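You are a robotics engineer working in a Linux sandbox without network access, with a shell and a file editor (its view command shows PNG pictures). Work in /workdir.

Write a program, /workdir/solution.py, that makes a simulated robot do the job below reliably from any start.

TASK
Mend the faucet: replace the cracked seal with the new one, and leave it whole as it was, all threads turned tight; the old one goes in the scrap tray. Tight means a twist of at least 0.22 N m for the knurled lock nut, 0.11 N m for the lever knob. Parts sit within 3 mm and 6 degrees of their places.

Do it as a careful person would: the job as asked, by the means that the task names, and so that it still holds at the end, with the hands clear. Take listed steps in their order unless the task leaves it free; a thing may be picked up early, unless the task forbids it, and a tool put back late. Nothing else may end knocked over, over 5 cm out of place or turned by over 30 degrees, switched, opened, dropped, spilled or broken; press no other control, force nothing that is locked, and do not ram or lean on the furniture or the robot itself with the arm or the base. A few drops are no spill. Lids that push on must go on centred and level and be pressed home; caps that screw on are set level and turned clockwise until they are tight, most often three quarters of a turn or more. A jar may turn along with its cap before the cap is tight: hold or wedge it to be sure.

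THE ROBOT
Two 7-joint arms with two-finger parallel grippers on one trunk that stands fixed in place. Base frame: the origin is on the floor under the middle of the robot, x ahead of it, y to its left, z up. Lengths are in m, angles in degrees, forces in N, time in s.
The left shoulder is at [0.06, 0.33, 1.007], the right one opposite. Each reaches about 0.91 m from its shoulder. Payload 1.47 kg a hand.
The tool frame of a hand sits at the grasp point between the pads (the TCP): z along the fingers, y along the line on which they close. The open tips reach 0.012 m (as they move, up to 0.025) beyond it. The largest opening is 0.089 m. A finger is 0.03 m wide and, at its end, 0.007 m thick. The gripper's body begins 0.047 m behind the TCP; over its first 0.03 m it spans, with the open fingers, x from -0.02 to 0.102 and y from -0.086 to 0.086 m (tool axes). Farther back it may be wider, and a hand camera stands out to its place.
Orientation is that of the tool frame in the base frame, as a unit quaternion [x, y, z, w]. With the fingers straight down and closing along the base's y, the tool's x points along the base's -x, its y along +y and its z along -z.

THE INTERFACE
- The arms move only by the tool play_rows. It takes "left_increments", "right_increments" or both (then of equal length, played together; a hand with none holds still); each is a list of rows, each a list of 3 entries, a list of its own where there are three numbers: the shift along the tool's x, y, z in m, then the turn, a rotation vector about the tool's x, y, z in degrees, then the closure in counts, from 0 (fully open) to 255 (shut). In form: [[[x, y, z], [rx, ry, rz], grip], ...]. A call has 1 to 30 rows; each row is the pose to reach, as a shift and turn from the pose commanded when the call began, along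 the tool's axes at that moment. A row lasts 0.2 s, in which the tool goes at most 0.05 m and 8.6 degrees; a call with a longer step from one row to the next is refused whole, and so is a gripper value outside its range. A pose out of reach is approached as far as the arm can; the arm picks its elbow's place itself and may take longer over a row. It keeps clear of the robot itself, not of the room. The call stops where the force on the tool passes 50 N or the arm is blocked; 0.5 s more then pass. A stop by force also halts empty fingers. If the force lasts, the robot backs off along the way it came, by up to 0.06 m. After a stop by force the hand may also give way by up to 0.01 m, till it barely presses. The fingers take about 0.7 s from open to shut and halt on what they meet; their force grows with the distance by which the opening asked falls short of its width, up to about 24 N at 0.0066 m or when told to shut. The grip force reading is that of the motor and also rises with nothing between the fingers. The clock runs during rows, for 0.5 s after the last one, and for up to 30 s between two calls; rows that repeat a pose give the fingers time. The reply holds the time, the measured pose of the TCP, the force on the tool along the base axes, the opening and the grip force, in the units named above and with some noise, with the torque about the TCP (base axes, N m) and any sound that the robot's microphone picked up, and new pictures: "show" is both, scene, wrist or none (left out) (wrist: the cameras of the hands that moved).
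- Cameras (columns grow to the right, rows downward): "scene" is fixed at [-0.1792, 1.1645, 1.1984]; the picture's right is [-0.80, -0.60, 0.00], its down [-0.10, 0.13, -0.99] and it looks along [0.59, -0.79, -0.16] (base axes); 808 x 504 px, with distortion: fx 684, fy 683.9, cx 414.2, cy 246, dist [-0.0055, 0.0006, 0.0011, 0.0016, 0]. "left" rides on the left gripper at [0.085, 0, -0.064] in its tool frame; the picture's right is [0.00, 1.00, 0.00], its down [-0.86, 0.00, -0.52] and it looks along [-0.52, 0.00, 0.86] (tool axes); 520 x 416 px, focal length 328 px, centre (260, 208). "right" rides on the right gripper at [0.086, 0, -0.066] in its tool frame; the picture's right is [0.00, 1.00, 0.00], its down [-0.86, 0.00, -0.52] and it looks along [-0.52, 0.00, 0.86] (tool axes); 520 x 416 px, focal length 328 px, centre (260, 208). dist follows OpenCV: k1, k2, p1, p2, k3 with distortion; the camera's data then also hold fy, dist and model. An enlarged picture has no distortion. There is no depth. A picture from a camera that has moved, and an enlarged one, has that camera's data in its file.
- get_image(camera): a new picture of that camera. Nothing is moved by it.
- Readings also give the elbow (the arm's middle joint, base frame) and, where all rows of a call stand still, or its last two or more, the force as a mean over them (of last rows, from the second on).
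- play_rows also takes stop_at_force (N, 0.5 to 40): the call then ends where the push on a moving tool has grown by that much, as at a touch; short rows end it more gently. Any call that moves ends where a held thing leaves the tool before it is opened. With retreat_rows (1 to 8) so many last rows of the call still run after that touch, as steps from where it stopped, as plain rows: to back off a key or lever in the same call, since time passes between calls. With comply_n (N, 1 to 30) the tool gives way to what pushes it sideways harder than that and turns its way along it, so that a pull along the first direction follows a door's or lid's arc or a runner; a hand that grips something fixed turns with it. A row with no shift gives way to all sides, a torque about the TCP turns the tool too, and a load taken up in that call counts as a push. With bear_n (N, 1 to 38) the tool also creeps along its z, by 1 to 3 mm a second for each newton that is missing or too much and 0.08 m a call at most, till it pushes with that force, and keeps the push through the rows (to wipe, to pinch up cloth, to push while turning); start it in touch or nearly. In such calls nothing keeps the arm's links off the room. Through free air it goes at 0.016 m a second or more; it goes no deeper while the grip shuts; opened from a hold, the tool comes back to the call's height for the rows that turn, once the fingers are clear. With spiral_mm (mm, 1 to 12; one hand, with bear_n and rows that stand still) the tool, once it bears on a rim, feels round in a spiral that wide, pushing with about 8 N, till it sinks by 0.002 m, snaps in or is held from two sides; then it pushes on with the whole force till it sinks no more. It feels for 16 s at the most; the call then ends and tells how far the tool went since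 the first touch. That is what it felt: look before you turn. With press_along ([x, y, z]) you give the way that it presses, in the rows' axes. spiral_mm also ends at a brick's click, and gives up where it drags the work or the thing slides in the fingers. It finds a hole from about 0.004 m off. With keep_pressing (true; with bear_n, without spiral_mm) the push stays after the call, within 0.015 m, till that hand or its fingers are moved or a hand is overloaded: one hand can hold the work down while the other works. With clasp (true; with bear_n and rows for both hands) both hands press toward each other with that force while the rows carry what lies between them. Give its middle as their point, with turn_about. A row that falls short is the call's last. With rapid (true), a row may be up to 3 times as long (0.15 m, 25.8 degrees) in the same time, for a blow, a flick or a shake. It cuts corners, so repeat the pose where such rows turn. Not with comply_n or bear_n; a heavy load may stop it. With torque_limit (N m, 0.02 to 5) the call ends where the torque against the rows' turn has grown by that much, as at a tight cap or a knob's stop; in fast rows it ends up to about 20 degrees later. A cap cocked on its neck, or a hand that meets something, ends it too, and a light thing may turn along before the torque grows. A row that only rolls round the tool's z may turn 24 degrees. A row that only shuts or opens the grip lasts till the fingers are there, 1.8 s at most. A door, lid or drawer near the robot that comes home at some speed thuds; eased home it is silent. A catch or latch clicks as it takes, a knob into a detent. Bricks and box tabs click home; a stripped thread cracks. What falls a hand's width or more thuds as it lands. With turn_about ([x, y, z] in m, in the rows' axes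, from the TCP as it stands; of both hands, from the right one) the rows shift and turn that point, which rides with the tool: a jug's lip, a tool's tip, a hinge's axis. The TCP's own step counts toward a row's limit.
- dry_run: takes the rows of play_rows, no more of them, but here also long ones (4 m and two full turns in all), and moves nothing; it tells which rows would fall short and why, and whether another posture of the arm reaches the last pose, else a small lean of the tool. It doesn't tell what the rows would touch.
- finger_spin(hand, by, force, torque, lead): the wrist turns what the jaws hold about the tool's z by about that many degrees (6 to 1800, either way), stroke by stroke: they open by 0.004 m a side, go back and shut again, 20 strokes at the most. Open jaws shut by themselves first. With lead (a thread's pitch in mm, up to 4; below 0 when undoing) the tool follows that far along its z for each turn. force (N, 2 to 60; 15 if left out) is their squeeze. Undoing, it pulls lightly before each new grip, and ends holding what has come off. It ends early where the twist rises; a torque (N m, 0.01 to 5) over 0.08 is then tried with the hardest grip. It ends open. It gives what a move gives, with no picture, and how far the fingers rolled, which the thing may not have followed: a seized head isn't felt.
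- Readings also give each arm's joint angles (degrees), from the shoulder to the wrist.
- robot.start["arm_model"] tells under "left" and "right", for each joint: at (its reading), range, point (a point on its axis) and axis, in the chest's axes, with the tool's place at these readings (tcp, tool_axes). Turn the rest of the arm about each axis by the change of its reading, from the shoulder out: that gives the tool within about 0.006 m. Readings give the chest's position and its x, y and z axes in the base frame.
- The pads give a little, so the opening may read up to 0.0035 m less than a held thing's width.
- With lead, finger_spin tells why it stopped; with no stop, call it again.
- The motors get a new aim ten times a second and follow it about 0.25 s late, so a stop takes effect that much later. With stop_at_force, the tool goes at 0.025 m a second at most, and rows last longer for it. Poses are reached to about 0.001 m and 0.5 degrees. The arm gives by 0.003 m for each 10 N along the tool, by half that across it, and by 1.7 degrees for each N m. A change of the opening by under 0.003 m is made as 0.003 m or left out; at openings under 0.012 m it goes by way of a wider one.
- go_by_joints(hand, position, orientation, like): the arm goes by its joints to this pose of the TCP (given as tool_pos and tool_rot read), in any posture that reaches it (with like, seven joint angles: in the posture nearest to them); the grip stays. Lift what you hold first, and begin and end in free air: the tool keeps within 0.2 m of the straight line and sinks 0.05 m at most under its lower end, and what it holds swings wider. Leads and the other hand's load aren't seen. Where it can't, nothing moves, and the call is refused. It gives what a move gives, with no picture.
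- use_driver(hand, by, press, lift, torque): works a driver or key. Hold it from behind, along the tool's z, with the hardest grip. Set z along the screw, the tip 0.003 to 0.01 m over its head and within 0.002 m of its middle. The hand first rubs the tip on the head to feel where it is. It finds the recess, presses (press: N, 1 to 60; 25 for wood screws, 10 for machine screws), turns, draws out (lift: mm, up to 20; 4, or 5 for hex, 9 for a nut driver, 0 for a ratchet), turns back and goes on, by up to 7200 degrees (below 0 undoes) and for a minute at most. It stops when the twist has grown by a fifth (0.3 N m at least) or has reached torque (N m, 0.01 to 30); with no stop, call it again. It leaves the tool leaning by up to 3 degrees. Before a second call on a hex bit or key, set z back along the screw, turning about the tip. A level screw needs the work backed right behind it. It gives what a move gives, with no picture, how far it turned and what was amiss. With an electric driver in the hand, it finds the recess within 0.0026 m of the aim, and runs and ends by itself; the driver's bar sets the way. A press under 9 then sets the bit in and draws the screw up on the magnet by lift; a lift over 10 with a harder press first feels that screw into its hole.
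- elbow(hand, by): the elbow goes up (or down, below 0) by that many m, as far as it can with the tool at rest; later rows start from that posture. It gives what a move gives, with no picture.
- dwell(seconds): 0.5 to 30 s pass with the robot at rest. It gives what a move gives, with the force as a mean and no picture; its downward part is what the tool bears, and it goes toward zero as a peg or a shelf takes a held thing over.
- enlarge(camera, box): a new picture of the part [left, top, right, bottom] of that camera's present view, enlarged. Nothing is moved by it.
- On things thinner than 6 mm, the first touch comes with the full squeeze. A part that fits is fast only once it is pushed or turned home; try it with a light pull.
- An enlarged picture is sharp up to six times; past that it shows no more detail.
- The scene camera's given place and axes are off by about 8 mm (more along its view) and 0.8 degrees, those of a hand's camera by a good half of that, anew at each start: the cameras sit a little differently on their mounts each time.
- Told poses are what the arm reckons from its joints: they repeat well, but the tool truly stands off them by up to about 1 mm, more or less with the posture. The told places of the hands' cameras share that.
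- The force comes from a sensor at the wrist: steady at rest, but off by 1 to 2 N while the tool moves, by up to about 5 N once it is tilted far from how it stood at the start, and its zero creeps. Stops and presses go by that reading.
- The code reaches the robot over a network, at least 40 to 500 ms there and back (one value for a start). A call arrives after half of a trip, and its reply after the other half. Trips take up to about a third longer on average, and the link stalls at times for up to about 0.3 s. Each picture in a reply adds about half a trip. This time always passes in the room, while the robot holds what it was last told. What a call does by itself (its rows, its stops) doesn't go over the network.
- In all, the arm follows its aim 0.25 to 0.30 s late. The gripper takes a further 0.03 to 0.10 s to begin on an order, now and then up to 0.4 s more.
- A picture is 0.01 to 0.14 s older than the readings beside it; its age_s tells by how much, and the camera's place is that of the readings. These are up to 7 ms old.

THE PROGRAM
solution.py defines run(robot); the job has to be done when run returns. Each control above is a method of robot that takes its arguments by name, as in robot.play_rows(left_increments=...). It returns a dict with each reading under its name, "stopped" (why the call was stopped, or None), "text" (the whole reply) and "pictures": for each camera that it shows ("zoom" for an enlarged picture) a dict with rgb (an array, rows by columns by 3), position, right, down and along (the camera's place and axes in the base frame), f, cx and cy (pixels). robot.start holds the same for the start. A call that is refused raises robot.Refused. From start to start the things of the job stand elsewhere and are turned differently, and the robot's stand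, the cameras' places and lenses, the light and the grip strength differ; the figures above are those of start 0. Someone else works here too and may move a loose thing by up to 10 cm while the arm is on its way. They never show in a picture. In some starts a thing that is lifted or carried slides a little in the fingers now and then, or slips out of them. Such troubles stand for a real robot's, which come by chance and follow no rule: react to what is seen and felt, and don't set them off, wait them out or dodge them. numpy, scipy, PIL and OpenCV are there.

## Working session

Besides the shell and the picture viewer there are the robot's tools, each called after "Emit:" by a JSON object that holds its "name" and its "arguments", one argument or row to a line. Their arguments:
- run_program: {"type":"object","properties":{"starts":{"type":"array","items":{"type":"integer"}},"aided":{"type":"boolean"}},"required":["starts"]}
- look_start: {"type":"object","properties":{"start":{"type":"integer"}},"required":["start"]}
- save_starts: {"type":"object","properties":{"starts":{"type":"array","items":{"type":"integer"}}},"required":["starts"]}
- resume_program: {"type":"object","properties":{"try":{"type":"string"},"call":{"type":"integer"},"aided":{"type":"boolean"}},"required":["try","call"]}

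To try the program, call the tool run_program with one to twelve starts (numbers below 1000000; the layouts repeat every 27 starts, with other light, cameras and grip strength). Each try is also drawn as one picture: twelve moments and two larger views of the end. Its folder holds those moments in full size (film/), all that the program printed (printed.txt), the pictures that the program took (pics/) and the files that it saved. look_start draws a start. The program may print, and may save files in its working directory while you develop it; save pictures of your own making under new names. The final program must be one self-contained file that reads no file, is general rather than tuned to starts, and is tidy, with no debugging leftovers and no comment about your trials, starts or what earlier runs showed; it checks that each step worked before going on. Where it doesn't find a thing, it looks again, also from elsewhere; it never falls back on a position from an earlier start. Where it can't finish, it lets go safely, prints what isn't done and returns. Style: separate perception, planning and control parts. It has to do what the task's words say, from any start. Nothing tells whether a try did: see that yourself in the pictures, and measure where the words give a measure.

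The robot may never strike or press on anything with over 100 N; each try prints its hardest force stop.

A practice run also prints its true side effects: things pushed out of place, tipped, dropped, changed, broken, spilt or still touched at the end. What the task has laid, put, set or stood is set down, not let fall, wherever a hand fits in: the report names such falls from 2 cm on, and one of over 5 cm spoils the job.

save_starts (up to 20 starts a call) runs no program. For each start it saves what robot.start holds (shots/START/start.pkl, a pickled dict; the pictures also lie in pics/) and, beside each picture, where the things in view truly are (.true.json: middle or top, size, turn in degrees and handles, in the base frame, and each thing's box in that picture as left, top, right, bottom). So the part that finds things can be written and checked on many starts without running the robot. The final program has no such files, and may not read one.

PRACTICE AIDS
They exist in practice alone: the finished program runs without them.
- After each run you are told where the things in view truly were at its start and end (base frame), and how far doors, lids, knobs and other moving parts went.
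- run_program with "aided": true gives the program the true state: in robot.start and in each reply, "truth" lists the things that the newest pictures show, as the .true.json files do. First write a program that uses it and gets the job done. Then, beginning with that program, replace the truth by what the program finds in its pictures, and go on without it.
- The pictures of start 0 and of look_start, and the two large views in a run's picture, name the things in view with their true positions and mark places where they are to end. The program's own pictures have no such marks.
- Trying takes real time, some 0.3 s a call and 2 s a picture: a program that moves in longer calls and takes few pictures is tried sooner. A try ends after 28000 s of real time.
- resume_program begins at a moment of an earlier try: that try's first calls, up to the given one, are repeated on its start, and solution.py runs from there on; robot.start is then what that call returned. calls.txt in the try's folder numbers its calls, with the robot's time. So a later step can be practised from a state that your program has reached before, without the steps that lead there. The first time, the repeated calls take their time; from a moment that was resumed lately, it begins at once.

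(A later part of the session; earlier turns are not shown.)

View /workdir/dev/m.png

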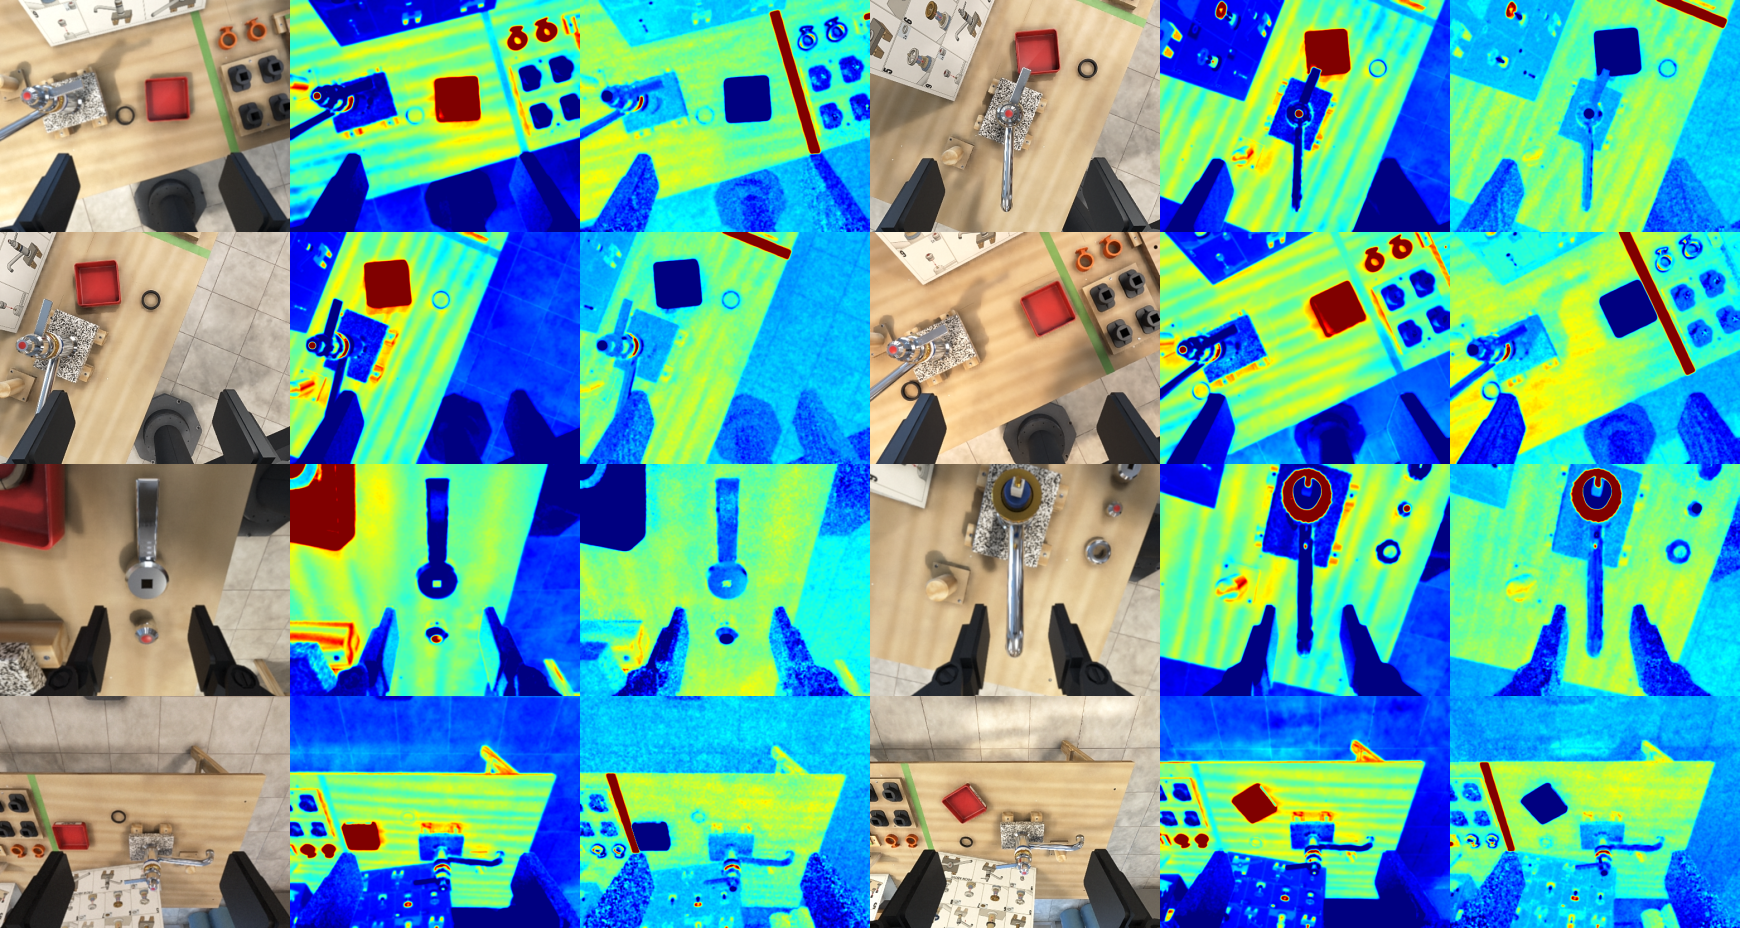

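```bash
cd /workdir/dev; ls; wc -l src/*.py; cat build.py harness.py; cat src/a_base.py src/b_shapes.py
```

```text
__pycache__
build.py
harness.py
job_collect.py
k1.py
kin.py
lib.py
m.png
main.py
mont.py
mount3.pkl
mount6.pkl
mount7.pkl
off.py
peg.py
side.py
src
t_cal.py
t_cal2.py
t_kin.py
t_plan.py
t_reach.py
t_rim.py
t_side.py
t_slab.py
t_sur.py
t_wood.py
  121 src/a_base.py
  153 src/b_shapes.py
  392 src/c_perception.py
  301 src/d_planning.py
  130 src/e_control.py
  718 src/f_job.py
 1815 total
"""build.py [final] [job file]: concatenates src/*.py into ../solution.py (with the dev harness unless 'final')."""
import sys,glob,re
final='final' in sys.argv
extra=[a for a in sys.argv[1:] if a.endswith('.py')]
txt=''.join(open(f).read() for f in sorted(glob.glob('/workdir/dev/src/*.py')))
open('/workdir/dev/main.py','w').write(txt+'\n\ndef trace(*a): pass\n')
if final:
    txt='\n'.join(l for l in txt.split('\n') if not l.lstrip().startswith('trace(')).rstrip('\n')+'\n'
else:
    txt+='\n'+''.join(open(f).read() for f in extra)+open('/workdir/dev/harness.py').read()
open('/workdir/solution.py','w').write(txt)
compile(txt,'solution.py','exec'); print('lines',txt.count('\n'))

# ---------------- dev harness ----------------
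import pickle as _pickle, traceback as _tb, time as _time
np.set_printoptions(precision=4,suppress=True,linewidth=200,legacy='1.25')
_S={'n':0,'t':0,'seen':{},'log':[],'extra':{}}
def _fmt(x):
    if isinstance(x,Pose): return f'<{x.origin.round(4)} yaw {x.yaw:.1f} lean {x.lean:.1f}>'
    if isinstance(x,(float,np.floating)): return f'{x:.4g}'
    return str(x)
_F=open('trace.txt','w',buffering=1)
def _p(*a): print(*a,file=_F)
def trace(*a): _p(f"[{_S['n']} {_S['t']:.0f}s]",*[_fmt(x) for x in a])
class _Rec:
    def __init__(s,r): s._r=r; s.start=r.start; s.Refused=r.Refused; s._note('start',{},r.start)
    def _note(s,name,k,r):
        _S['t']=r.get('t',_S['t'])
        _S['log'].append((name,k,{a:({c:{x:y for x,y in p.items() if x!='rgb'} for c,p in b.items()} if a=='pictures' else b) for a,b in r.items() if a!='text' or name=='finger_spin'}))
        for t in r.get('truth') or []:
            if t['name']=='scrap tray' and 'top' in t or not any(w in t['name'] for w in ('seal','spout','glide','dome','lever','nut','tray','leaflet')): continue
            v=np.array([*t.get('centre',t.get('top')),t.get('yaw',0)/1000*(t['name'] in('swivel spout','faucet lever')),t.get('tilt',0)/1000]); o=_S['seen'].get(t['name'])
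            if r.get('pictures') and (o is None or np.abs(v-o).max()>.0005):
                _S['seen'][t['name']]=v; _p(f"      TRUE {t['name']} {v[:3]} yaw {t.get('yaw')} tilt {t.get('tilt')}")
        if r.get('stopped') and 'push' not in r['stopped'] and 'touch' not in r['stopped']: _p(f"      STOP[{_S['n']}] {r['stopped'][:150]}")
        if 'heard' in r.get('text',''): _p('      SOUND',[l for l in r['text'].split('\n') if 'heard' in l])
    def __getattr__(s,name):
        f=getattr(s._r,name)
        def call(**k):
            r=f(**k); _S['n']+=1; s._note(name,k,r); return r
        return call
_run=run
def run(robot):
    t0=_time.time()
    try: _run(_Rec(robot))
    except Exception: print(_tb.format_exc()[-700:]); _p(_tb.format_exc())
    _pickle.dump(_S,open('log.pkl','wb')); print('calls',_S['n'],'pics',sum(bool(l[2].get('pictures')) for l in _S['log']),'sim',_S['t'],'real',round(_time.time()-t0),'cpu',round(_time.process_time()))
"""Mend the faucet: strip it, swap the cracked seal for the new one, build it up again.

Parts of this file: geometry, shapes of the things, perception, planning, control, the job.
Lengths are in m, angles in degrees, forces in N.
"""
from dataclasses import dataclass, field

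import cv2
import numpy as np
from scipy import ndimage
from scipy.optimize import least_squares
from scipy.spatial.transform import Rotation


class Failure(Exception):
    """A step cannot be completed."""


# =============================================================================
# Geometry
# =============================================================================

UP = np.array([0.0, 0.0, 1.0])
FULL_OPENING = 0.0888
PAD_HALF_WIDTH = 0.015


def unit(vectors):
    vectors = np.asarray(vectors, float)
    return vectors / np.maximum(np.linalg.norm(vectors, axis=-1, keepdims=True), 1e-12)


def wrap(angle, period=360.0):
    return (angle + period / 2) % period - period / 2


def heading(angle):
    """Level unit vector(s) with the given azimuth."""
    angle = np.radians(angle)
    return np.stack([np.cos(angle), np.sin(angle), np.zeros_like(angle)], -1)


def azimuth(vector):
    return float(np.degrees(np.arctan2(vector[1], vector[0])))


def span(a, b):
    """Level distance between two points."""
    return float(np.hypot(a[0] - b[0], a[1] - b[1]))


def at_height(point, z):
    return np.array([point[0], point[1], z], float)


def turn(axis, angle):
    return Rotation.from_euler(axis, angle, degrees=True).as_matrix()


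def tool_axes(yaw, tilt=0.0, roll=0.0):
    """Tool orientation: the camera side faces `yaw`, the fingers swing toward it by `tilt`."""
    return turn("z", yaw) @ turn("x", roll) @ np.diag([1.0, -1.0, -1.0]) @ turn("y", tilt)


def tool_angles(axes):
    """Yaw, tilt and roll of a tool orientation."""
    yaw = azimuth(axes[:, 1]) + 90
    roll = -np.degrees(np.arcsin(np.clip(axes[2, 1], -1, 1)))
    rest = tool_axes(yaw, 0, roll).T @ axes
    return np.array([wrap(yaw), np.degrees(np.arctan2(rest[0, 2], rest[0, 0])), roll])


def tip_reach(opening):
    """How far the fingertips reach beyond the TCP at this opening."""
    return np.sqrt(0.055 ** 2 - (opening / 2 - 0.0089) ** 2) - 0.03004


class Pose:
    """A place and an orientation; `a * b` is b given in the frame a."""

    def __init__(self, origin=(0, 0, 0), axes=None):
        self.origin = np.array(origin, float)
        self.axes = np.eye(3) if axes is None else np.array(axes, float)

    def __mul__(self, other):
        return Pose(self.origin + self.axes @ other.origin, self.axes @ other.axes)

    def inverse(self):
        return Pose(-self.axes.T @ self.origin, self.axes.T)

    def to_world(self, points):
        return np.asarray(points, float) @ self.axes.T + self.origin

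    def to_local(self, points):
        return (np.asarray(points, float) - self.origin) @ self.axes

    def shifted(self, shift):
        return Pose(self.origin + shift, self.axes)

    def nudged(self, twist):
        """Shifted by twist[:3] and turned about its own origin by the rotation vector twist[3:]."""
        rotation = Rotation.from_rotvec(twist[3:], degrees=True).as_matrix()
        return Pose(self.origin + twist[:3], rotation @ self.axes)

    @property
    def yaw(self):
        return azimuth(self.axes[:, 0])

    @property
    def lean(self):
        return float(np.degrees(np.arccos(np.clip(self.axes[2, 2], -1, 1))))


def upright(origin, yaw=0.0):
    return Pose(origin, turn("z", yaw))


def tool_pose(origin, yaw, tilt=0.0):
    return Pose(origin, tool_axes(yaw, tilt))


# =============================================================================
# Shapes of the things
# =============================================================================

class Shape:
    """A body of revolution about z, given in mm by its section, with the edges that a picture shows of it.

    `section` runs anticlockwise in (radius, height); `rims` are circles and `lines` straight edges;
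    `tube` is (one end, other end, radius) of a round rod that is fixed to it; `stretch` makes it oval.
    """

    CELL = 0.0002

    def __init__(self, section=(), rims=(), lines=(), tube=None, stretch=(1, 1, 1)):
        self.stretch = np.array(stretch, float)
        self.section = np.array(section, float).reshape(-1, 2) / 1000
        self.rims = np.array(rims, float).reshape(-1, 2) / 1000
        self.lines = np.array(lines, float).reshape(-1, 2, 3) / 1000
        self.tube = tube and [np.array(value, float) / 1000 for value in tube]
        self.radius, self.height = np.vstack([self.section, self.rims, [[0, 0]]]).max(0)
        self.solid = np.zeros((int(self.height / self.CELL) + 3, int(self.radius / self.CELL) + 3), np.uint8)
        if len(self.section):
            cv2.fillPoly(self.solid, [np.round(self.section / self.CELL).astype(np.int32)], 1)
            self.solid = cv2.erode(self.solid, np.ones((3, 3), np.uint8))
            self.solid[0] = 0

    def contains(self, points):
        points = points / self.stretch
        rows = np.clip(points[..., 2] / self.CELL + 0.5, 0, self.solid.shape[0] - 1).astype(int)
        columns = np.clip(np.hypot(points[..., 0], points[..., 1]) / self.CELL + 0.5, 0, self.solid.shape[1] - 1)
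        return self.solid[rows, columns.astype(int)] > 0

    def edges(self, eye, spacing=0.002):
        """Points on the rims, lines and silhouette as seen from `eye`, and the edge's direction at each."""
        points, directions, lines = [], [], list(self.lines)
        for radius, height in self.rims:
            angles = np.linspace(0, 360, max(24, int(2 * np.pi * radius / spacing)), endpoint=False)
            points.append(radius * heading(angles) + UP * height)
            directions.append(heading(angles + 90))
        for low, high in zip(self.section, self.section[1:]):
            if high[1] - low[1] > 0.001:
                slope = (high[0] - low[0]) / (high[1] - low[1])
                cosine = (low[0] + slope * (eye[2] - low[1])) / max(np.hypot(eye[0], eye[1]), 1e-6)
                if abs(cosine) < 0.95:
                    for side in (-1, 1):
                        outward = heading(azimuth(eye) + side * np.degrees(np.arccos(cosine)))
                        lines.append([low[0] * outward + UP * low[1], high[0] * outward + UP * high[1]])
        if self.tube:
            begin, end, radius = self.tube
            along = unit(end - begin)
            to_eye = (eye - begin) - along * ((eye - begin) @ along)
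            cosine = radius / np.linalg.norm(to_eye)
            for side in (-1, 1):
                offset = radius * (cosine * unit(to_eye) + side * np.sqrt(1 - cosine ** 2) * np.cross(along, unit(to_eye)))
                lines.append([begin + offset, end + offset])
        for begin, end in lines:
            count = max(1, int(np.linalg.norm(end - begin) / spacing))
            points.append(begin + (end - begin) * (np.arange(count)[:, None] + 0.5) / count)
            directions.append(np.tile(unit(end - begin), (count, 1)))
        return np.vstack(points) * self.stretch, unit(np.vstack(directions) * self.stretch)


def ring_section(inner, outer, height):
    return [(inner, 0), (outer, 0), (outer, height), (inner, height)]


def square_lines(half_x, half_y, height):
    corners = [(half_x, half_y), (-half_x, half_y), (-half_x, -half_y), (half_x, -half_y)]
    return [((*corners[i - 1], height), (*corners[i], height)) for i in range(4)]


def tube_point(distance):
    """The middle of the spout's tube at this distance from its hub's axis, in the spout's frame."""
    return np.array([distance, 0, 0.0235 + 0.404 * distance])


def tube_between(near, far):
    return 1000 * tube_point(near / 1000), 1000 * tube_point(far / 1000), 9.9


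DOT = Shape(rims=[(6, 0)])
TUBE = Shape(tube=tube_between(45, 160))
HANDLE_EDGES = [((24, side * 7.8, 12), (80, side * 7.8, 20)) for side in (-1, 1)] + [((81.5, -7, 20), (81.5, 7, 20))]
HANDLE = Shape(lines=HANDLE_EDGES)
POST = Shape([(0, 68), (18.75, 68), (18.75, 142), (17.4, 145), (16.2, 145), (16.2, 156), (15.2, 158), (12.6, 158),
              (12.6, 171), (5.5, 172), (5.5, 192), (3, 192), (3, 201), (0, 202)],
             rims=[(12.6, 171), (15.2, 158), (16.2, 156), (18.75, 142), (2.8, 200.5)])
PEG = Shape([(0, 12), (18, 12), (18, 63), (16.3, 65), (0, 65)], rims=[(16.3, 65), (18, 63)],
            lines=square_lines(35, 35, 12))
FAUCET = Shape(lines=square_lines(75, 55, 55) + [np.add(edge, (0, 0, 172)) for edge in HANDLE_EDGES]
               + [np.add(edge, (-150, 95, 0)) for edge in square_lines(35, 35, 12)])
TRAY = Shape(lines=square_lines(50, 50, 28) + square_lines(47, 47, 28))

DOT_LEVEL = 0.2136
POST_TOP = 0.2025
SHOULDER = 0.145
SLAB_TOP = 0.055
TRAY_FLOOR, TRAY_RIM = 0.003, 0.028
PEG_FOOT, PEG_TOP = 0.012, 0.065
PEG_FROM_FAUCET = np.array([-0.150, 0.095, 0.0])
ANY = (-9, 9)


@dataclass(frozen=True, eq=False)
class Part:
    """A part of the faucet. Its frame lies in the middle of its underside.

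    `seat`: the height of that point over the table when the part is in place; `width`: what the jaws read on it;
    `swatch`: (radius, height) of a circle on it that shows its colour; `colour`: the ranges of its warmth,
    greenness and brightness there, relative to the table; `grab`: how far over its underside the fingertips end;
    `pitch` and `twist`: of its thread, and the twist that counts as tight.
    """
    name: str
    shape: Shape
    seat: float
    width: float
    swatch: tuple
    colour: tuple
    grab: float = 0.0015
    pitch: float = 0.0
    twist: float = 0.0
    rubber: bool = False


KNOB = Part("lever knob",
            Shape([(0, 0), (12.5, 0), (12.5, 9), (13.5, 12), (13.4, 17), (8.6, 21), (0, 21)],
                  rims=[(6, 21), (8.6, 21), (13.4, 17)]),
            seat=0.1925, width=0.027, swatch=(0.003, 0.021), colour=(ANY, (-9, -0.2), ANY),
            grab=0.004, pitch=0.001, twist=0.11)
LEVER_HUB = Shape([(0, 0), (20, 0), (20, 17), (17, 20.5), (0, 20.5)], rims=[(17, 20.5), (20, 17), (20, 0)])
LEVER = Part("faucet lever",
             Shape(LEVER_HUB.section * 1000, LEVER_HUB.rims * 1000, HANDLE_EDGES + square_lines(5.3, 5.3, 20.5)),
             seat=0.172, width=0.039, swatch=(0.012, 0.0205), colour=((-1.2, 0), ANY, ANY), grab=0.003)
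DOME = Part("dome cover",
            Shape([(13.5, 0), (24, 0), (24, 6), (22.5, 10), (19.5, 13), (15, 14), (13.5, 13.5)], rims=[(13.5, 13.5), (24, 0)]),
            seat=0.158, width=0.048, swatch=(0.018, 0.0135), colour=((-1.2, 0), ANY, ANY))
NUT = Part("knurled lock nut", Shape(ring_section(17, 25, 13), rims=[(17, 13), (24.7, 13), (25, 0)]),
           seat=0.145, width=0.050, swatch=(0.021, 0.013), colour=((0.15, 9), (-0.1, 9), ANY), pitch=0.0015, twist=0.22)
GLIDE = Part("glide ring", Shape(ring_section(19.7, 26.5, 9), rims=[(19.7, 9), (26.5, 9), (26.5, 0), (19.7, 0)]),
             seat=0.136, width=0.053, swatch=(0.023, 0.009), colour=((-0.9, -0.1), ANY, (-0.5, 9)))
SEAL = dict(shape=Shape(ring_section(19.7, 25.7, 9), rims=[(19.7, 9), (25.7, 9), (25.7, 0), (19.7, 0)]),
            width=0.051, swatch=(0.0227, 0.009), grab=0.001, rubber=True)
TOP_SEAL = Part("blue top seal", seat=0.127, colour=((-9, -0.7), ANY, ANY), **SEAL)
OLD_SEAL = Part("cracked seal", seat=0.068, colour=((-0.4, 0.5), ANY, (-9, 0)), **SEAL)
NEW_SEAL = Part("new seal", seat=0.068, colour=((-0.9, 0.2), ANY, (-9, -0.6)), **SEAL)
SPOUT = Part("swivel spout",
             Shape(ring_section(19.5, 25.6, 59), rims=[(25.6, 59), (19.7, 59), (19.5, 0)], tube=tube_between(28, 160)),
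             seat=0.077, width=0.020, swatch=(0.0227, 0.059), colour=TOP_SEAL.colour)

SOFT_GRIP = 0.038
SQUEEZED_SEAL = Shape(SEAL["shape"].section * 1000, SEAL["shape"].rims * 1000, stretch=(1.15, 0.75, 1))
```

```bash
cd /workdir/dev; cat src/c_perception.py
```

```text
# =============================================================================
# Perception
# =============================================================================

def camera_pose(picture):
    axes = np.array([picture["right"], picture["down"], picture["along"]], float).T
    return Pose(picture["position"], Rotation.from_matrix(axes).as_matrix())


class View:
    """One picture with its camera's pose, the pose and opening of the hand, and the table's tint in that camera."""

    def __init__(self, picture, pose, tool=None, opening=FULL_OPENING, wood=None):
        self.pose, self.tool, self.opening, self.wood = pose, tool, opening, wood
        self.focal = np.array([picture["f"], picture.get("fy", picture["f"])], float)
        self.centre = np.array([picture["cx"], picture["cy"]], float) - 0.5
        rgb = np.asarray(picture["rgb"])
        if picture.get("dist") is not None:
            matrix = np.array([[self.focal[0], 0, self.centre[0]], [0, self.focal[1], self.centre[1]], [0, 0, 1]])
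            rgb = cv2.undistort(rgb, matrix, np.array(picture["dist"], float))
        self.rgb = rgb.astype(np.float32)
        self.size = np.array(rgb.shape[1::-1])
        self.tensors = {}

    def project(self, points):
        local = self.pose.to_local(points)
        return self.centre + self.focal * local[..., :2] / np.maximum(local[..., 2:], 1e-3)

    def ray(self, pixel):
        return unit(self.pose.axes @ np.r_[(np.asarray(pixel) - self.centre) / self.focal, 1])

    def on_level(self, pixel, z):
        ray = self.ray(pixel)
        return self.pose.origin + ray * (z - self.pose.origin[2]) / ray[2]

    def scale(self, point):
        """Pixels per m at the point."""
        return self.focal[0] / max(self.pose.to_local(point)[2], 0.02)

    def shows(self, points, border=2):
        pixels = self.project(points)
        return np.all((pixels >= border) & (pixels < self.size - 1 - border), axis=-1)


class HandCamera:
    """A hand's camera: where it is told to sit on the tool, and where it has been found to sit."""

    def __init__(self, picture, tool):
        self.told_mount = tool.inverse() * camera_pose(picture)
        self.mount = self.told_mount
        self.lens = View(picture, Pose())
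        self.wood = None

    def view(self, picture, opening):
        tool = camera_pose(picture) * self.told_mount.inverse()
        return View(picture, tool * self.mount, tool, opening, self.wood)

    def box_around(self, tool, point, radius):
        """The part of the picture that shows a ball around the point, or None if that is most of it."""
        local = (tool * self.mount).to_local(point)
        size = self.lens.size
        half = max(self.lens.scale(local) * radius / unit(local)[2], size[1] / 12) * size / size[1]
        if half[1] > 0.45 * size[1]:
            return None
        middle = np.clip(self.lens.project(local), half, size - half)
        return [int(v) for v in np.round(np.r_[middle - half, middle + half])]

    def tool_for(self, point, distance, yaw, tilt):
        """The tool pose from which the camera looks right at the point."""
        axes = tool_axes(yaw, tilt)
        return Pose(point - axes @ self.mount.to_world([0, 0, distance]), axes)


def speckle_map(view):
    """High where the picture is finely speckled in all directions, as the stone slab is."""
    grey = cv2.GaussianBlur(view.rgb.mean(2), (0, 0), 0.7)
    fine = np.sqrt(np.maximum(cv2.cornerMinEigenVal(grey, 3, 3), 0))
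    coarse = cv2.GaussianBlur(grey, (0, 0), 3)
    edges = np.hypot(cv2.Sobel(coarse, -1, 1, 0), cv2.Sobel(coarse, -1, 0, 1)) / 8
    low = ndimage.percentile_filter((fine - 0.85 * edges)[::2, ::2], 15, size=8)
    return cv2.GaussianBlur(cv2.resize(low, tuple(int(v) for v in view.size)), (0, 0), 6)


def slab_pixel(view):
    """The middle of the speckled slab in the picture, or None."""
    speckle = speckle_map(view)
    if speckle.max() < 0.8:
        return None
    rows, columns = np.nonzero(speckle > 0.4 * speckle.max())
    pixels, peak = np.c_[columns, rows], np.unravel_index(speckle.argmax(), speckle.shape)[::-1]
    return pixels[np.linalg.norm(pixels - peak, axis=1) < 110].mean(0)


def meeting_point(origins, rays):
    """The point nearest to all rays, and its largest distance from one."""
    across = np.eye(3) - np.einsum("ni,nj->nij", rays, rays)
    point = np.linalg.lstsq(across.sum(0), np.einsum("nij,nj->i", across, origins), rcond=None)[0]
    return point, np.linalg.norm(np.einsum("nij,nj->ni", across, point - origins), axis=1).max()


def redness(rgb):
    red, green, blue = np.moveaxis(rgb, -1, 0)
    return np.minimum(2 * (red - green), red + blue - 2 * green) / (red + green + blue + 40)


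def red_dot_pixel(view, guess, reach):
    """Where the knob's red dot is in the picture, within `reach` of the guess, or None."""
    scale = view.scale(guess)
    radius = 0.0062 * scale
    shrink = max(1.0, radius / 6)
    red = cv2.resize(redness(cv2.GaussianBlur(view.rgb, (0, 0), 0.5 + shrink / 2)), None, fx=1 / shrink, fy=1 / shrink)
    radius /= shrink
    half = int(2.3 * radius) + 1
    distance = np.hypot(*np.mgrid[-half:half + 1, -half:half + 1])
    core = (distance < 0.75 * radius).astype(np.float32)
    around = cv2.dilate(cv2.blur(red, (3, 3)), ((distance > 1.8 * radius) & (distance < 2.3 * radius)).astype(np.uint8))
    score = cv2.filter2D(red, -1, core / core.sum()) - np.maximum(around, 0)
    pixels = (np.stack(np.mgrid[:red.shape[0], :red.shape[1]][::-1], -1) + 0.5) * shrink - 0.5
    score[np.linalg.norm(pixels - view.project(guess), axis=-1) > reach * scale] = -1
    best = np.unravel_index(score.argmax(), score.shape)
    trace('dot score', score[best])
    return pixels[best] if score[best] > 0.03 else None


def edge_tensor(view, blur):
    """Products of the colour picture's slopes, scaled so that an edge gives about its relative contrast."""
    blur = round(2 ** (round(2 * np.log2(blur)) / 2), 2)
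    if blur not in view.tensors:
        smooth = cv2.GaussianBlur(view.rgb, (0, 0), blur)
        level = cv2.GaussianBlur(view.rgb.mean(2), (0, 0), 3 + 2 * blur) + 30
        gain = (2.5 * (blur + 0.7) / 8 / level)[..., None]
        dx, dy = cv2.Sobel(smooth, -1, 1, 0) * gain, cv2.Sobel(smooth, -1, 0, 1) * gain
        view.tensors[blur] = np.dstack([(dx * dx).mean(2), (dx * dy).mean(2), (dy * dy).mean(2)])
    return view.tensors[blur]


def sample(image, pixels):
    flat = pixels.reshape(-1, 2).astype(np.float32)
    padded = np.vstack([flat, np.zeros((-len(flat) % 1024, 2), np.float32)]).reshape(-1, 1024, 2)
    values = cv2.remap(image, padded, None, cv2.INTER_LINEAR)
    return values.reshape(-1, *image.shape[2:])[:len(flat)].reshape(*pixels.shape[:-1], *image.shape[2:])


def inside_fingers(points, opening):
    """Whether points of the tool frame lie in a finger."""
    outward, back = np.abs(points[..., 1]) - opening / 2, tip_reach(opening) - points[..., 2]
    return (np.abs(points[..., 0]) < PAD_HALF_WIDTH + 0.001) & (back > -0.001) & (outward > -0.0005) \
        & (outward < 0.01 + 0.5 * back)


def hidden(view, points, bodies=()):
    """Whether the fingers or the bodies, given as (shape, pose), hide each point from the camera."""
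    steps = np.r_[np.arange(0.0005, 0.01, 0.0005), np.arange(0.01, 0.16, 0.0015)]
    rays = points[:, None] + unit(view.pose.origin - points)[:, None] * steps[:, None]
    blocked = np.zeros(rays.shape[:2], bool)
    for shape, pose in bodies:
        blocked |= shape.contains(pose.to_local(rays))
    covered = blocked.any(1)
    if view.tool is not None:
        depths = np.arange(0.03, 0.125, 0.002)
        near = view.pose.origin + unit(points - view.pose.origin)[:, None] * depths[:, None]
        ahead = depths < np.linalg.norm(points - view.pose.origin, axis=1)[:, None]
        covered |= (inside_fingers(view.tool.to_local(near), view.opening) & ahead).any(1)
    return covered | ~view.shows(points, 3)


def edge_support(view, points, directions, pose, twists, blur, contrast):
    """For each twist of the pose, how well the picture's edges lie on the given ones (0 to 1)."""
    tensor, scores = edge_tensor(view, blur), []
    for chunk in np.array_split(twists, 1 + len(twists) * len(points) // 400000):
        axes = Rotation.from_rotvec(chunk[:, 3:], degrees=True).as_matrix() @ pose.axes
        world = points @ axes.transpose(0, 2, 1) + (pose.origin + chunk[:, :3])[:, None]
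        pixels = view.project(world)
        u, v = np.moveaxis(unit(view.project(world + 1e-4 * directions @ axes.transpose(0, 2, 1)) - pixels), -1, 0)
        xx, xy, yy = np.moveaxis(sample(tensor, pixels), -1, 0)
        along = np.maximum(xx * u * u + 2 * xy * u * v + yy * v * v, 0)
        across = np.maximum(xx + yy - along, 0)
        scores.append(((np.sqrt(across) - np.sqrt(along)) / (np.sqrt(xx + yy) + contrast)).mean(1))
    return np.concatenate(scores)


@dataclass
class Fit:
    pose: Pose
    score: float


def slide(vector):
    return np.r_[vector, 0, 0, 0]


def swivel(vector, about=(0, 0, 0)):
    """A turn by the rotation vector about a point that is given relative to the pose's origin."""
    return np.r_[np.cross(about, np.radians(vector)), vector]


def level_slides(reach):
    return [slide([reach, 0, 0]), slide([0, reach, 0])]


def fit_shape(view, shape, guess, freedoms, bodies=(), contrast=0.12, budget=6000, trials=4, accept=None):
    """Moves the shape from the guess, by up to each of the twists `freedoms`, until its edges lie on the picture's."""
    def visible(pose):
        points, directions = shape.edges(pose.to_local(view.pose.origin))
        seen = ~hidden(view, pose.to_world(points), [(shape, pose), *bodies])
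        return points[seen], directions[seen]

    points, directions = visible(guess)
    if len(points) < 10:
        return Fit(guess, 0.0)
    freedoms, home = np.array(freedoms, float), view.project(guess.to_world(points))
    travel = np.array([np.percentile(np.linalg.norm(view.project(guess.nudged(twist / 50).to_world(points)) - home, axis=1), 90)
                       for twist in freedoms]) * 50 + 1e-6
    pitch = 1.5
    while np.prod(2 * np.ceil(travel / pitch) + 1) > budget:
        pitch *= 1.15
    counts = np.ceil(travel / pitch).astype(int)
    grid = np.stack(np.meshgrid(*[np.arange(-n, n + 1) / n for n in counts], indexing="ij"), -1)
    shares = grid.reshape(-1, len(counts))
    scores = edge_support(view, points, directions, guess, shares @ freedoms, max(1, 0.55 * pitch), contrast)
    peaks = np.flatnonzero(ndimage.maximum_filter(scores.reshape(grid.shape[:-1]), 3).ravel() == scores)
    around = np.stack(np.meshgrid(*[[0, -1, 1]] * len(counts)), -1).reshape(-1, len(counts))
    best = Fit(guess, 0.0)
    for peak in peaks[np.argsort(-scores[peaks])][:trials]:
        share, step = shares[peak], pitch * 0.7
        points, directions = visible(guess.nudged(share @ freedoms))
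        if len(points) < 10:
            continue
        while step > 0.06:
            for _ in range(6):
                tried = np.clip(share + around * step / travel, -1.15, 1.15)
                support = edge_support(view, points, directions, guess, tried @ freedoms, max(1, 0.8 * step), contrast)
                share = tried[support.argmax()]
                if support.argmax() == 0:
                    break
            step /= 2
        pose = guess.nudged(share @ freedoms)
        if support.max() > best.score and (accept is None or accept(pose)):
            best = Fit(pose, float(support.max()))
    return best


def sight_dot(view, guess, reach):
    """The exact pixel of the middle of the knob's red dot, or None."""
    pixel = red_dot_pixel(view, guess, reach)
    if pixel is None:
        return None
    rough = view.pose.origin + view.ray(pixel) * np.linalg.norm(guess - view.pose.origin)
    freedoms = [slide(0.003 * view.pose.axes[:, 0]), slide(0.003 * view.pose.axes[:, 1]),
                slide(0.1 * (rough - view.pose.origin))]
    fit = fit_shape(view, DOT, Pose(rough), freedoms)
    trace('dot fit', fit.score, np.linalg.norm(fit.pose.origin - view.pose.origin) / np.linalg.norm(guess - view.pose.origin))
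    return view.project(fit.pose.origin) if fit.score > 0.3 else None


def calibrate(camera, sightings, dot, height=None):
    """Finds the camera's true mount and the dot's place from (view, pixel) pairs. Returns the dot and the misfit."""
    def misses(values):
        mount, point = camera.told_mount.nudged(values[:6]), values[6:]
        errors = []
        for view, pixel in sightings:
            local = (view.tool * mount).to_local(point)
            errors.append((local[:2] - local[2] * (pixel - view.centre) / view.focal) / (0.003 * local[2]))
        errors += [values[:3] / 0.005, values[3:6] / 0.5, [0.0 if height is None else (point[2] - height) / 0.0001]]
        return np.concatenate(errors)

    result = least_squares(misses, np.r_[np.zeros(6), dot], x_scale=[1e-3] * 3 + [1] * 3 + [1e-3] * 3, loss="soft_l1")
    camera.mount = camera.told_mount.nudged(result.x[:6])
    trace('mount', result.x[:3] * 1000, result.x[3:6], 'dot', result.x[6:], 'res', result.fun[:-7].round(1))
    return result.x[6:], float(np.median(np.abs(result.fun[:-7])))


def tints(rgb):
    """Warmth, greenness and brightness on a log scale; shadows hardly change the first two."""
    red, green, blue = np.moveaxis(np.log(rgb + 8), -1, 0)
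    return np.stack([red - blue, 2 * green - red - blue, green], -1)


def circle(pose, radius, height, count=48):
    return pose.to_world(radius * heading(np.arange(count) * 360 / count) + UP * height)


def table_tint(view, foot):
    points = np.vstack([circle(Pose(foot), radius, 0) for radius in np.arange(0.1, 0.2, 0.01)])
    return np.median(tints(sample(view.rgb, view.project(points[~hidden(view, points)]))), axis=0) * [1, 1, 0]


def has_colour(view, part, pose, bodies=(), shape=None):
    """Whether the picture has the part's colour where the part would show it."""
    stretch = (shape or part.shape).stretch
    points = pose.to_world(circle(Pose(), *part.swatch) * stretch)
    points = points[~hidden(view, points, bodies)]
    around = circle(pose, part.shape.radius + 0.012, 0)
    around = around[~hidden(view, around, [(part.shape, pose)])]
    if len(points) < 8 or len(around) < 4:
        return False
    colour = np.median(tints(sample(view.rgb, view.project(points))), axis=0) - view.wood
    colour[2] -= np.median(tints(sample(view.rgb, view.project(around)))[:, 2])
    view.colour = colour
    return all(low <= value <= high for value, (low, high) in zip(colour, part.colour))


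def bare_wood(view, points):
    """Whether the picture shows plain table at each of these points of the table's plane."""
    if "wood" not in view.tensors:
        tint = tints(cv2.GaussianBlur(view.rgb, (0, 0), 1.2)) - view.wood
        tensor = edge_tensor(view, 1.4)
        plain = (tint[..., 0] > -0.16) & (tint[..., 0] < 0.27) & (np.abs(tint[..., 1]) < 0.11) \
            & (tensor[..., 0] + tensor[..., 2] < 0.4 ** 2)
        view.tensors["wood"] = plain.astype(np.float32)
    return sample(view.tensors["wood"], view.project(points)) > 0.5


class TableMap:
    """Where the table has been seen bare, on a grid around the faucet."""

    CELL, HALF = 0.004, 130

    def __init__(self, foot):
        self.foot = foot
        steps = np.arange(-self.HALF, self.HALF + 1) * self.CELL
        self.points = foot + np.stack(np.meshgrid(steps, steps, [0.0], indexing="ij"), -1)[:, :, 0]
        self.bare = np.zeros(self.points.shape[:2], bool)
        self.room = np.zeros(self.bare.shape)

    def _update(self):
        cluttered = ndimage.label(~self.bare)[0]
        specks = np.bincount(cluttered.ravel())[cluttered] <= 4
        self.room = ndimage.distance_transform_edt(self.bare | specks) * self.CELL

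    def add(self, view):
        self.bare |= bare_wood(view, self.points)
        self._update()

    def revise(self, view, spot, radius, bodies):
        near = np.linalg.norm(self.points - spot, axis=-1) < radius
        points = self.points[near]
        self.bare[near] = np.where(hidden(view, points, bodies), self.bare[near], bare_wood(view, points))
        self._update()

    def room_at(self, points):
        """How far the bare table reaches around each point."""
        cells = np.round((np.asarray(points) - self.foot)[..., :2] / self.CELL).astype(int) + self.HALF
        return self.room[tuple(np.moveaxis(np.clip(cells, 0, 2 * self.HALF), -1, 0))]


def fit_yaw(view, shape, guess, reach, bodies=()):
    return fit_shape(view, shape, guess, [swivel(UP * reach)], bodies)


def find_tray(view, table_z):
    """The tray's pose if the picture shows all of it, else None."""
    tint = tints(cv2.GaussianBlur(view.rgb, (0, 0), 1.0)) - view.wood
    red = ((tint[..., 1] < -0.22) & (tint[..., 0] > -0.1)).astype(np.uint8)
    red = cv2.morphologyEx(red, cv2.MORPH_OPEN, np.ones((3, 3), np.uint8))
    best = Fit(None, 0.2)
    for contour in cv2.findContours(red, cv2.RETR_EXTERNAL, cv2.CHAIN_APPROX_SIMPLE)[0]:
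        corners = np.array([view.on_level(pixel, table_z + TRAY_RIM) for pixel in cv2.convexHull(contour)[:, 0]])
        (x, y), sides, yaw = cv2.minAreaRect((corners[:, :2] * 1000).astype(np.float32))
        if 70 < min(sides) and max(sides) < 135:
            fit = fit_shape(view, TRAY, upright([x / 1000, y / 1000, table_z], yaw), [*level_slides(0.015), swivel(UP * 8)])
            trace('tray', sides, fit.pose, fit.score)
            best = max(best, fit, key=lambda found: found.score)
    return best.pose


def find_lying(view, part, guess, reach, bodies=()):
    """The pose of the part where it lies flat within `reach` of the guess, or None."""
    def accept(pose):
        return has_colour(view, part, pose, bodies)

    wide = reach > 0.03
    fit = fit_shape(view, LEVER_HUB if part is LEVER else part.shape, guess, level_slides(reach), bodies,
                    budget=25000 if wide else 6000, trials=10 if wide else 4, accept=accept)
    if part is LEVER and fit.score:
        fit = fit_yaw(view, HANDLE, fit.pose, 180, bodies)
        fit = fit_shape(view, part.shape, fit.pose, [*level_slides(0.002), swivel(UP * 3)], bodies)
    trace('lying', part.name, fit.pose, fit.score, accept(fit.pose), getattr(view, 'colour', None))
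    return fit.pose if fit.score > 0.22 else None


def fit_held(view, shape, held, reach, swing, pivot=None, bodies=()):
    """Fits a held thing, which can slide between the pads and swing about their axis; poses are in the tool frame."""
    guess, across = view.tool * held, view.tool.axes[:, 1]
    ray = unit(guess.origin - view.pose.origin)
    about = UP * 0 if pivot is None else view.tool.to_world(pivot) - guess.origin
    freedoms = [slide(reach * ray), slide(reach * unit(np.cross(across, ray))), swivel(swing * across, about),
                slide(0.0006 * across)]
    fit = fit_shape(view, shape, guess, freedoms, bodies)
    return Fit(view.tool.inverse() * fit.pose, fit.score)
```

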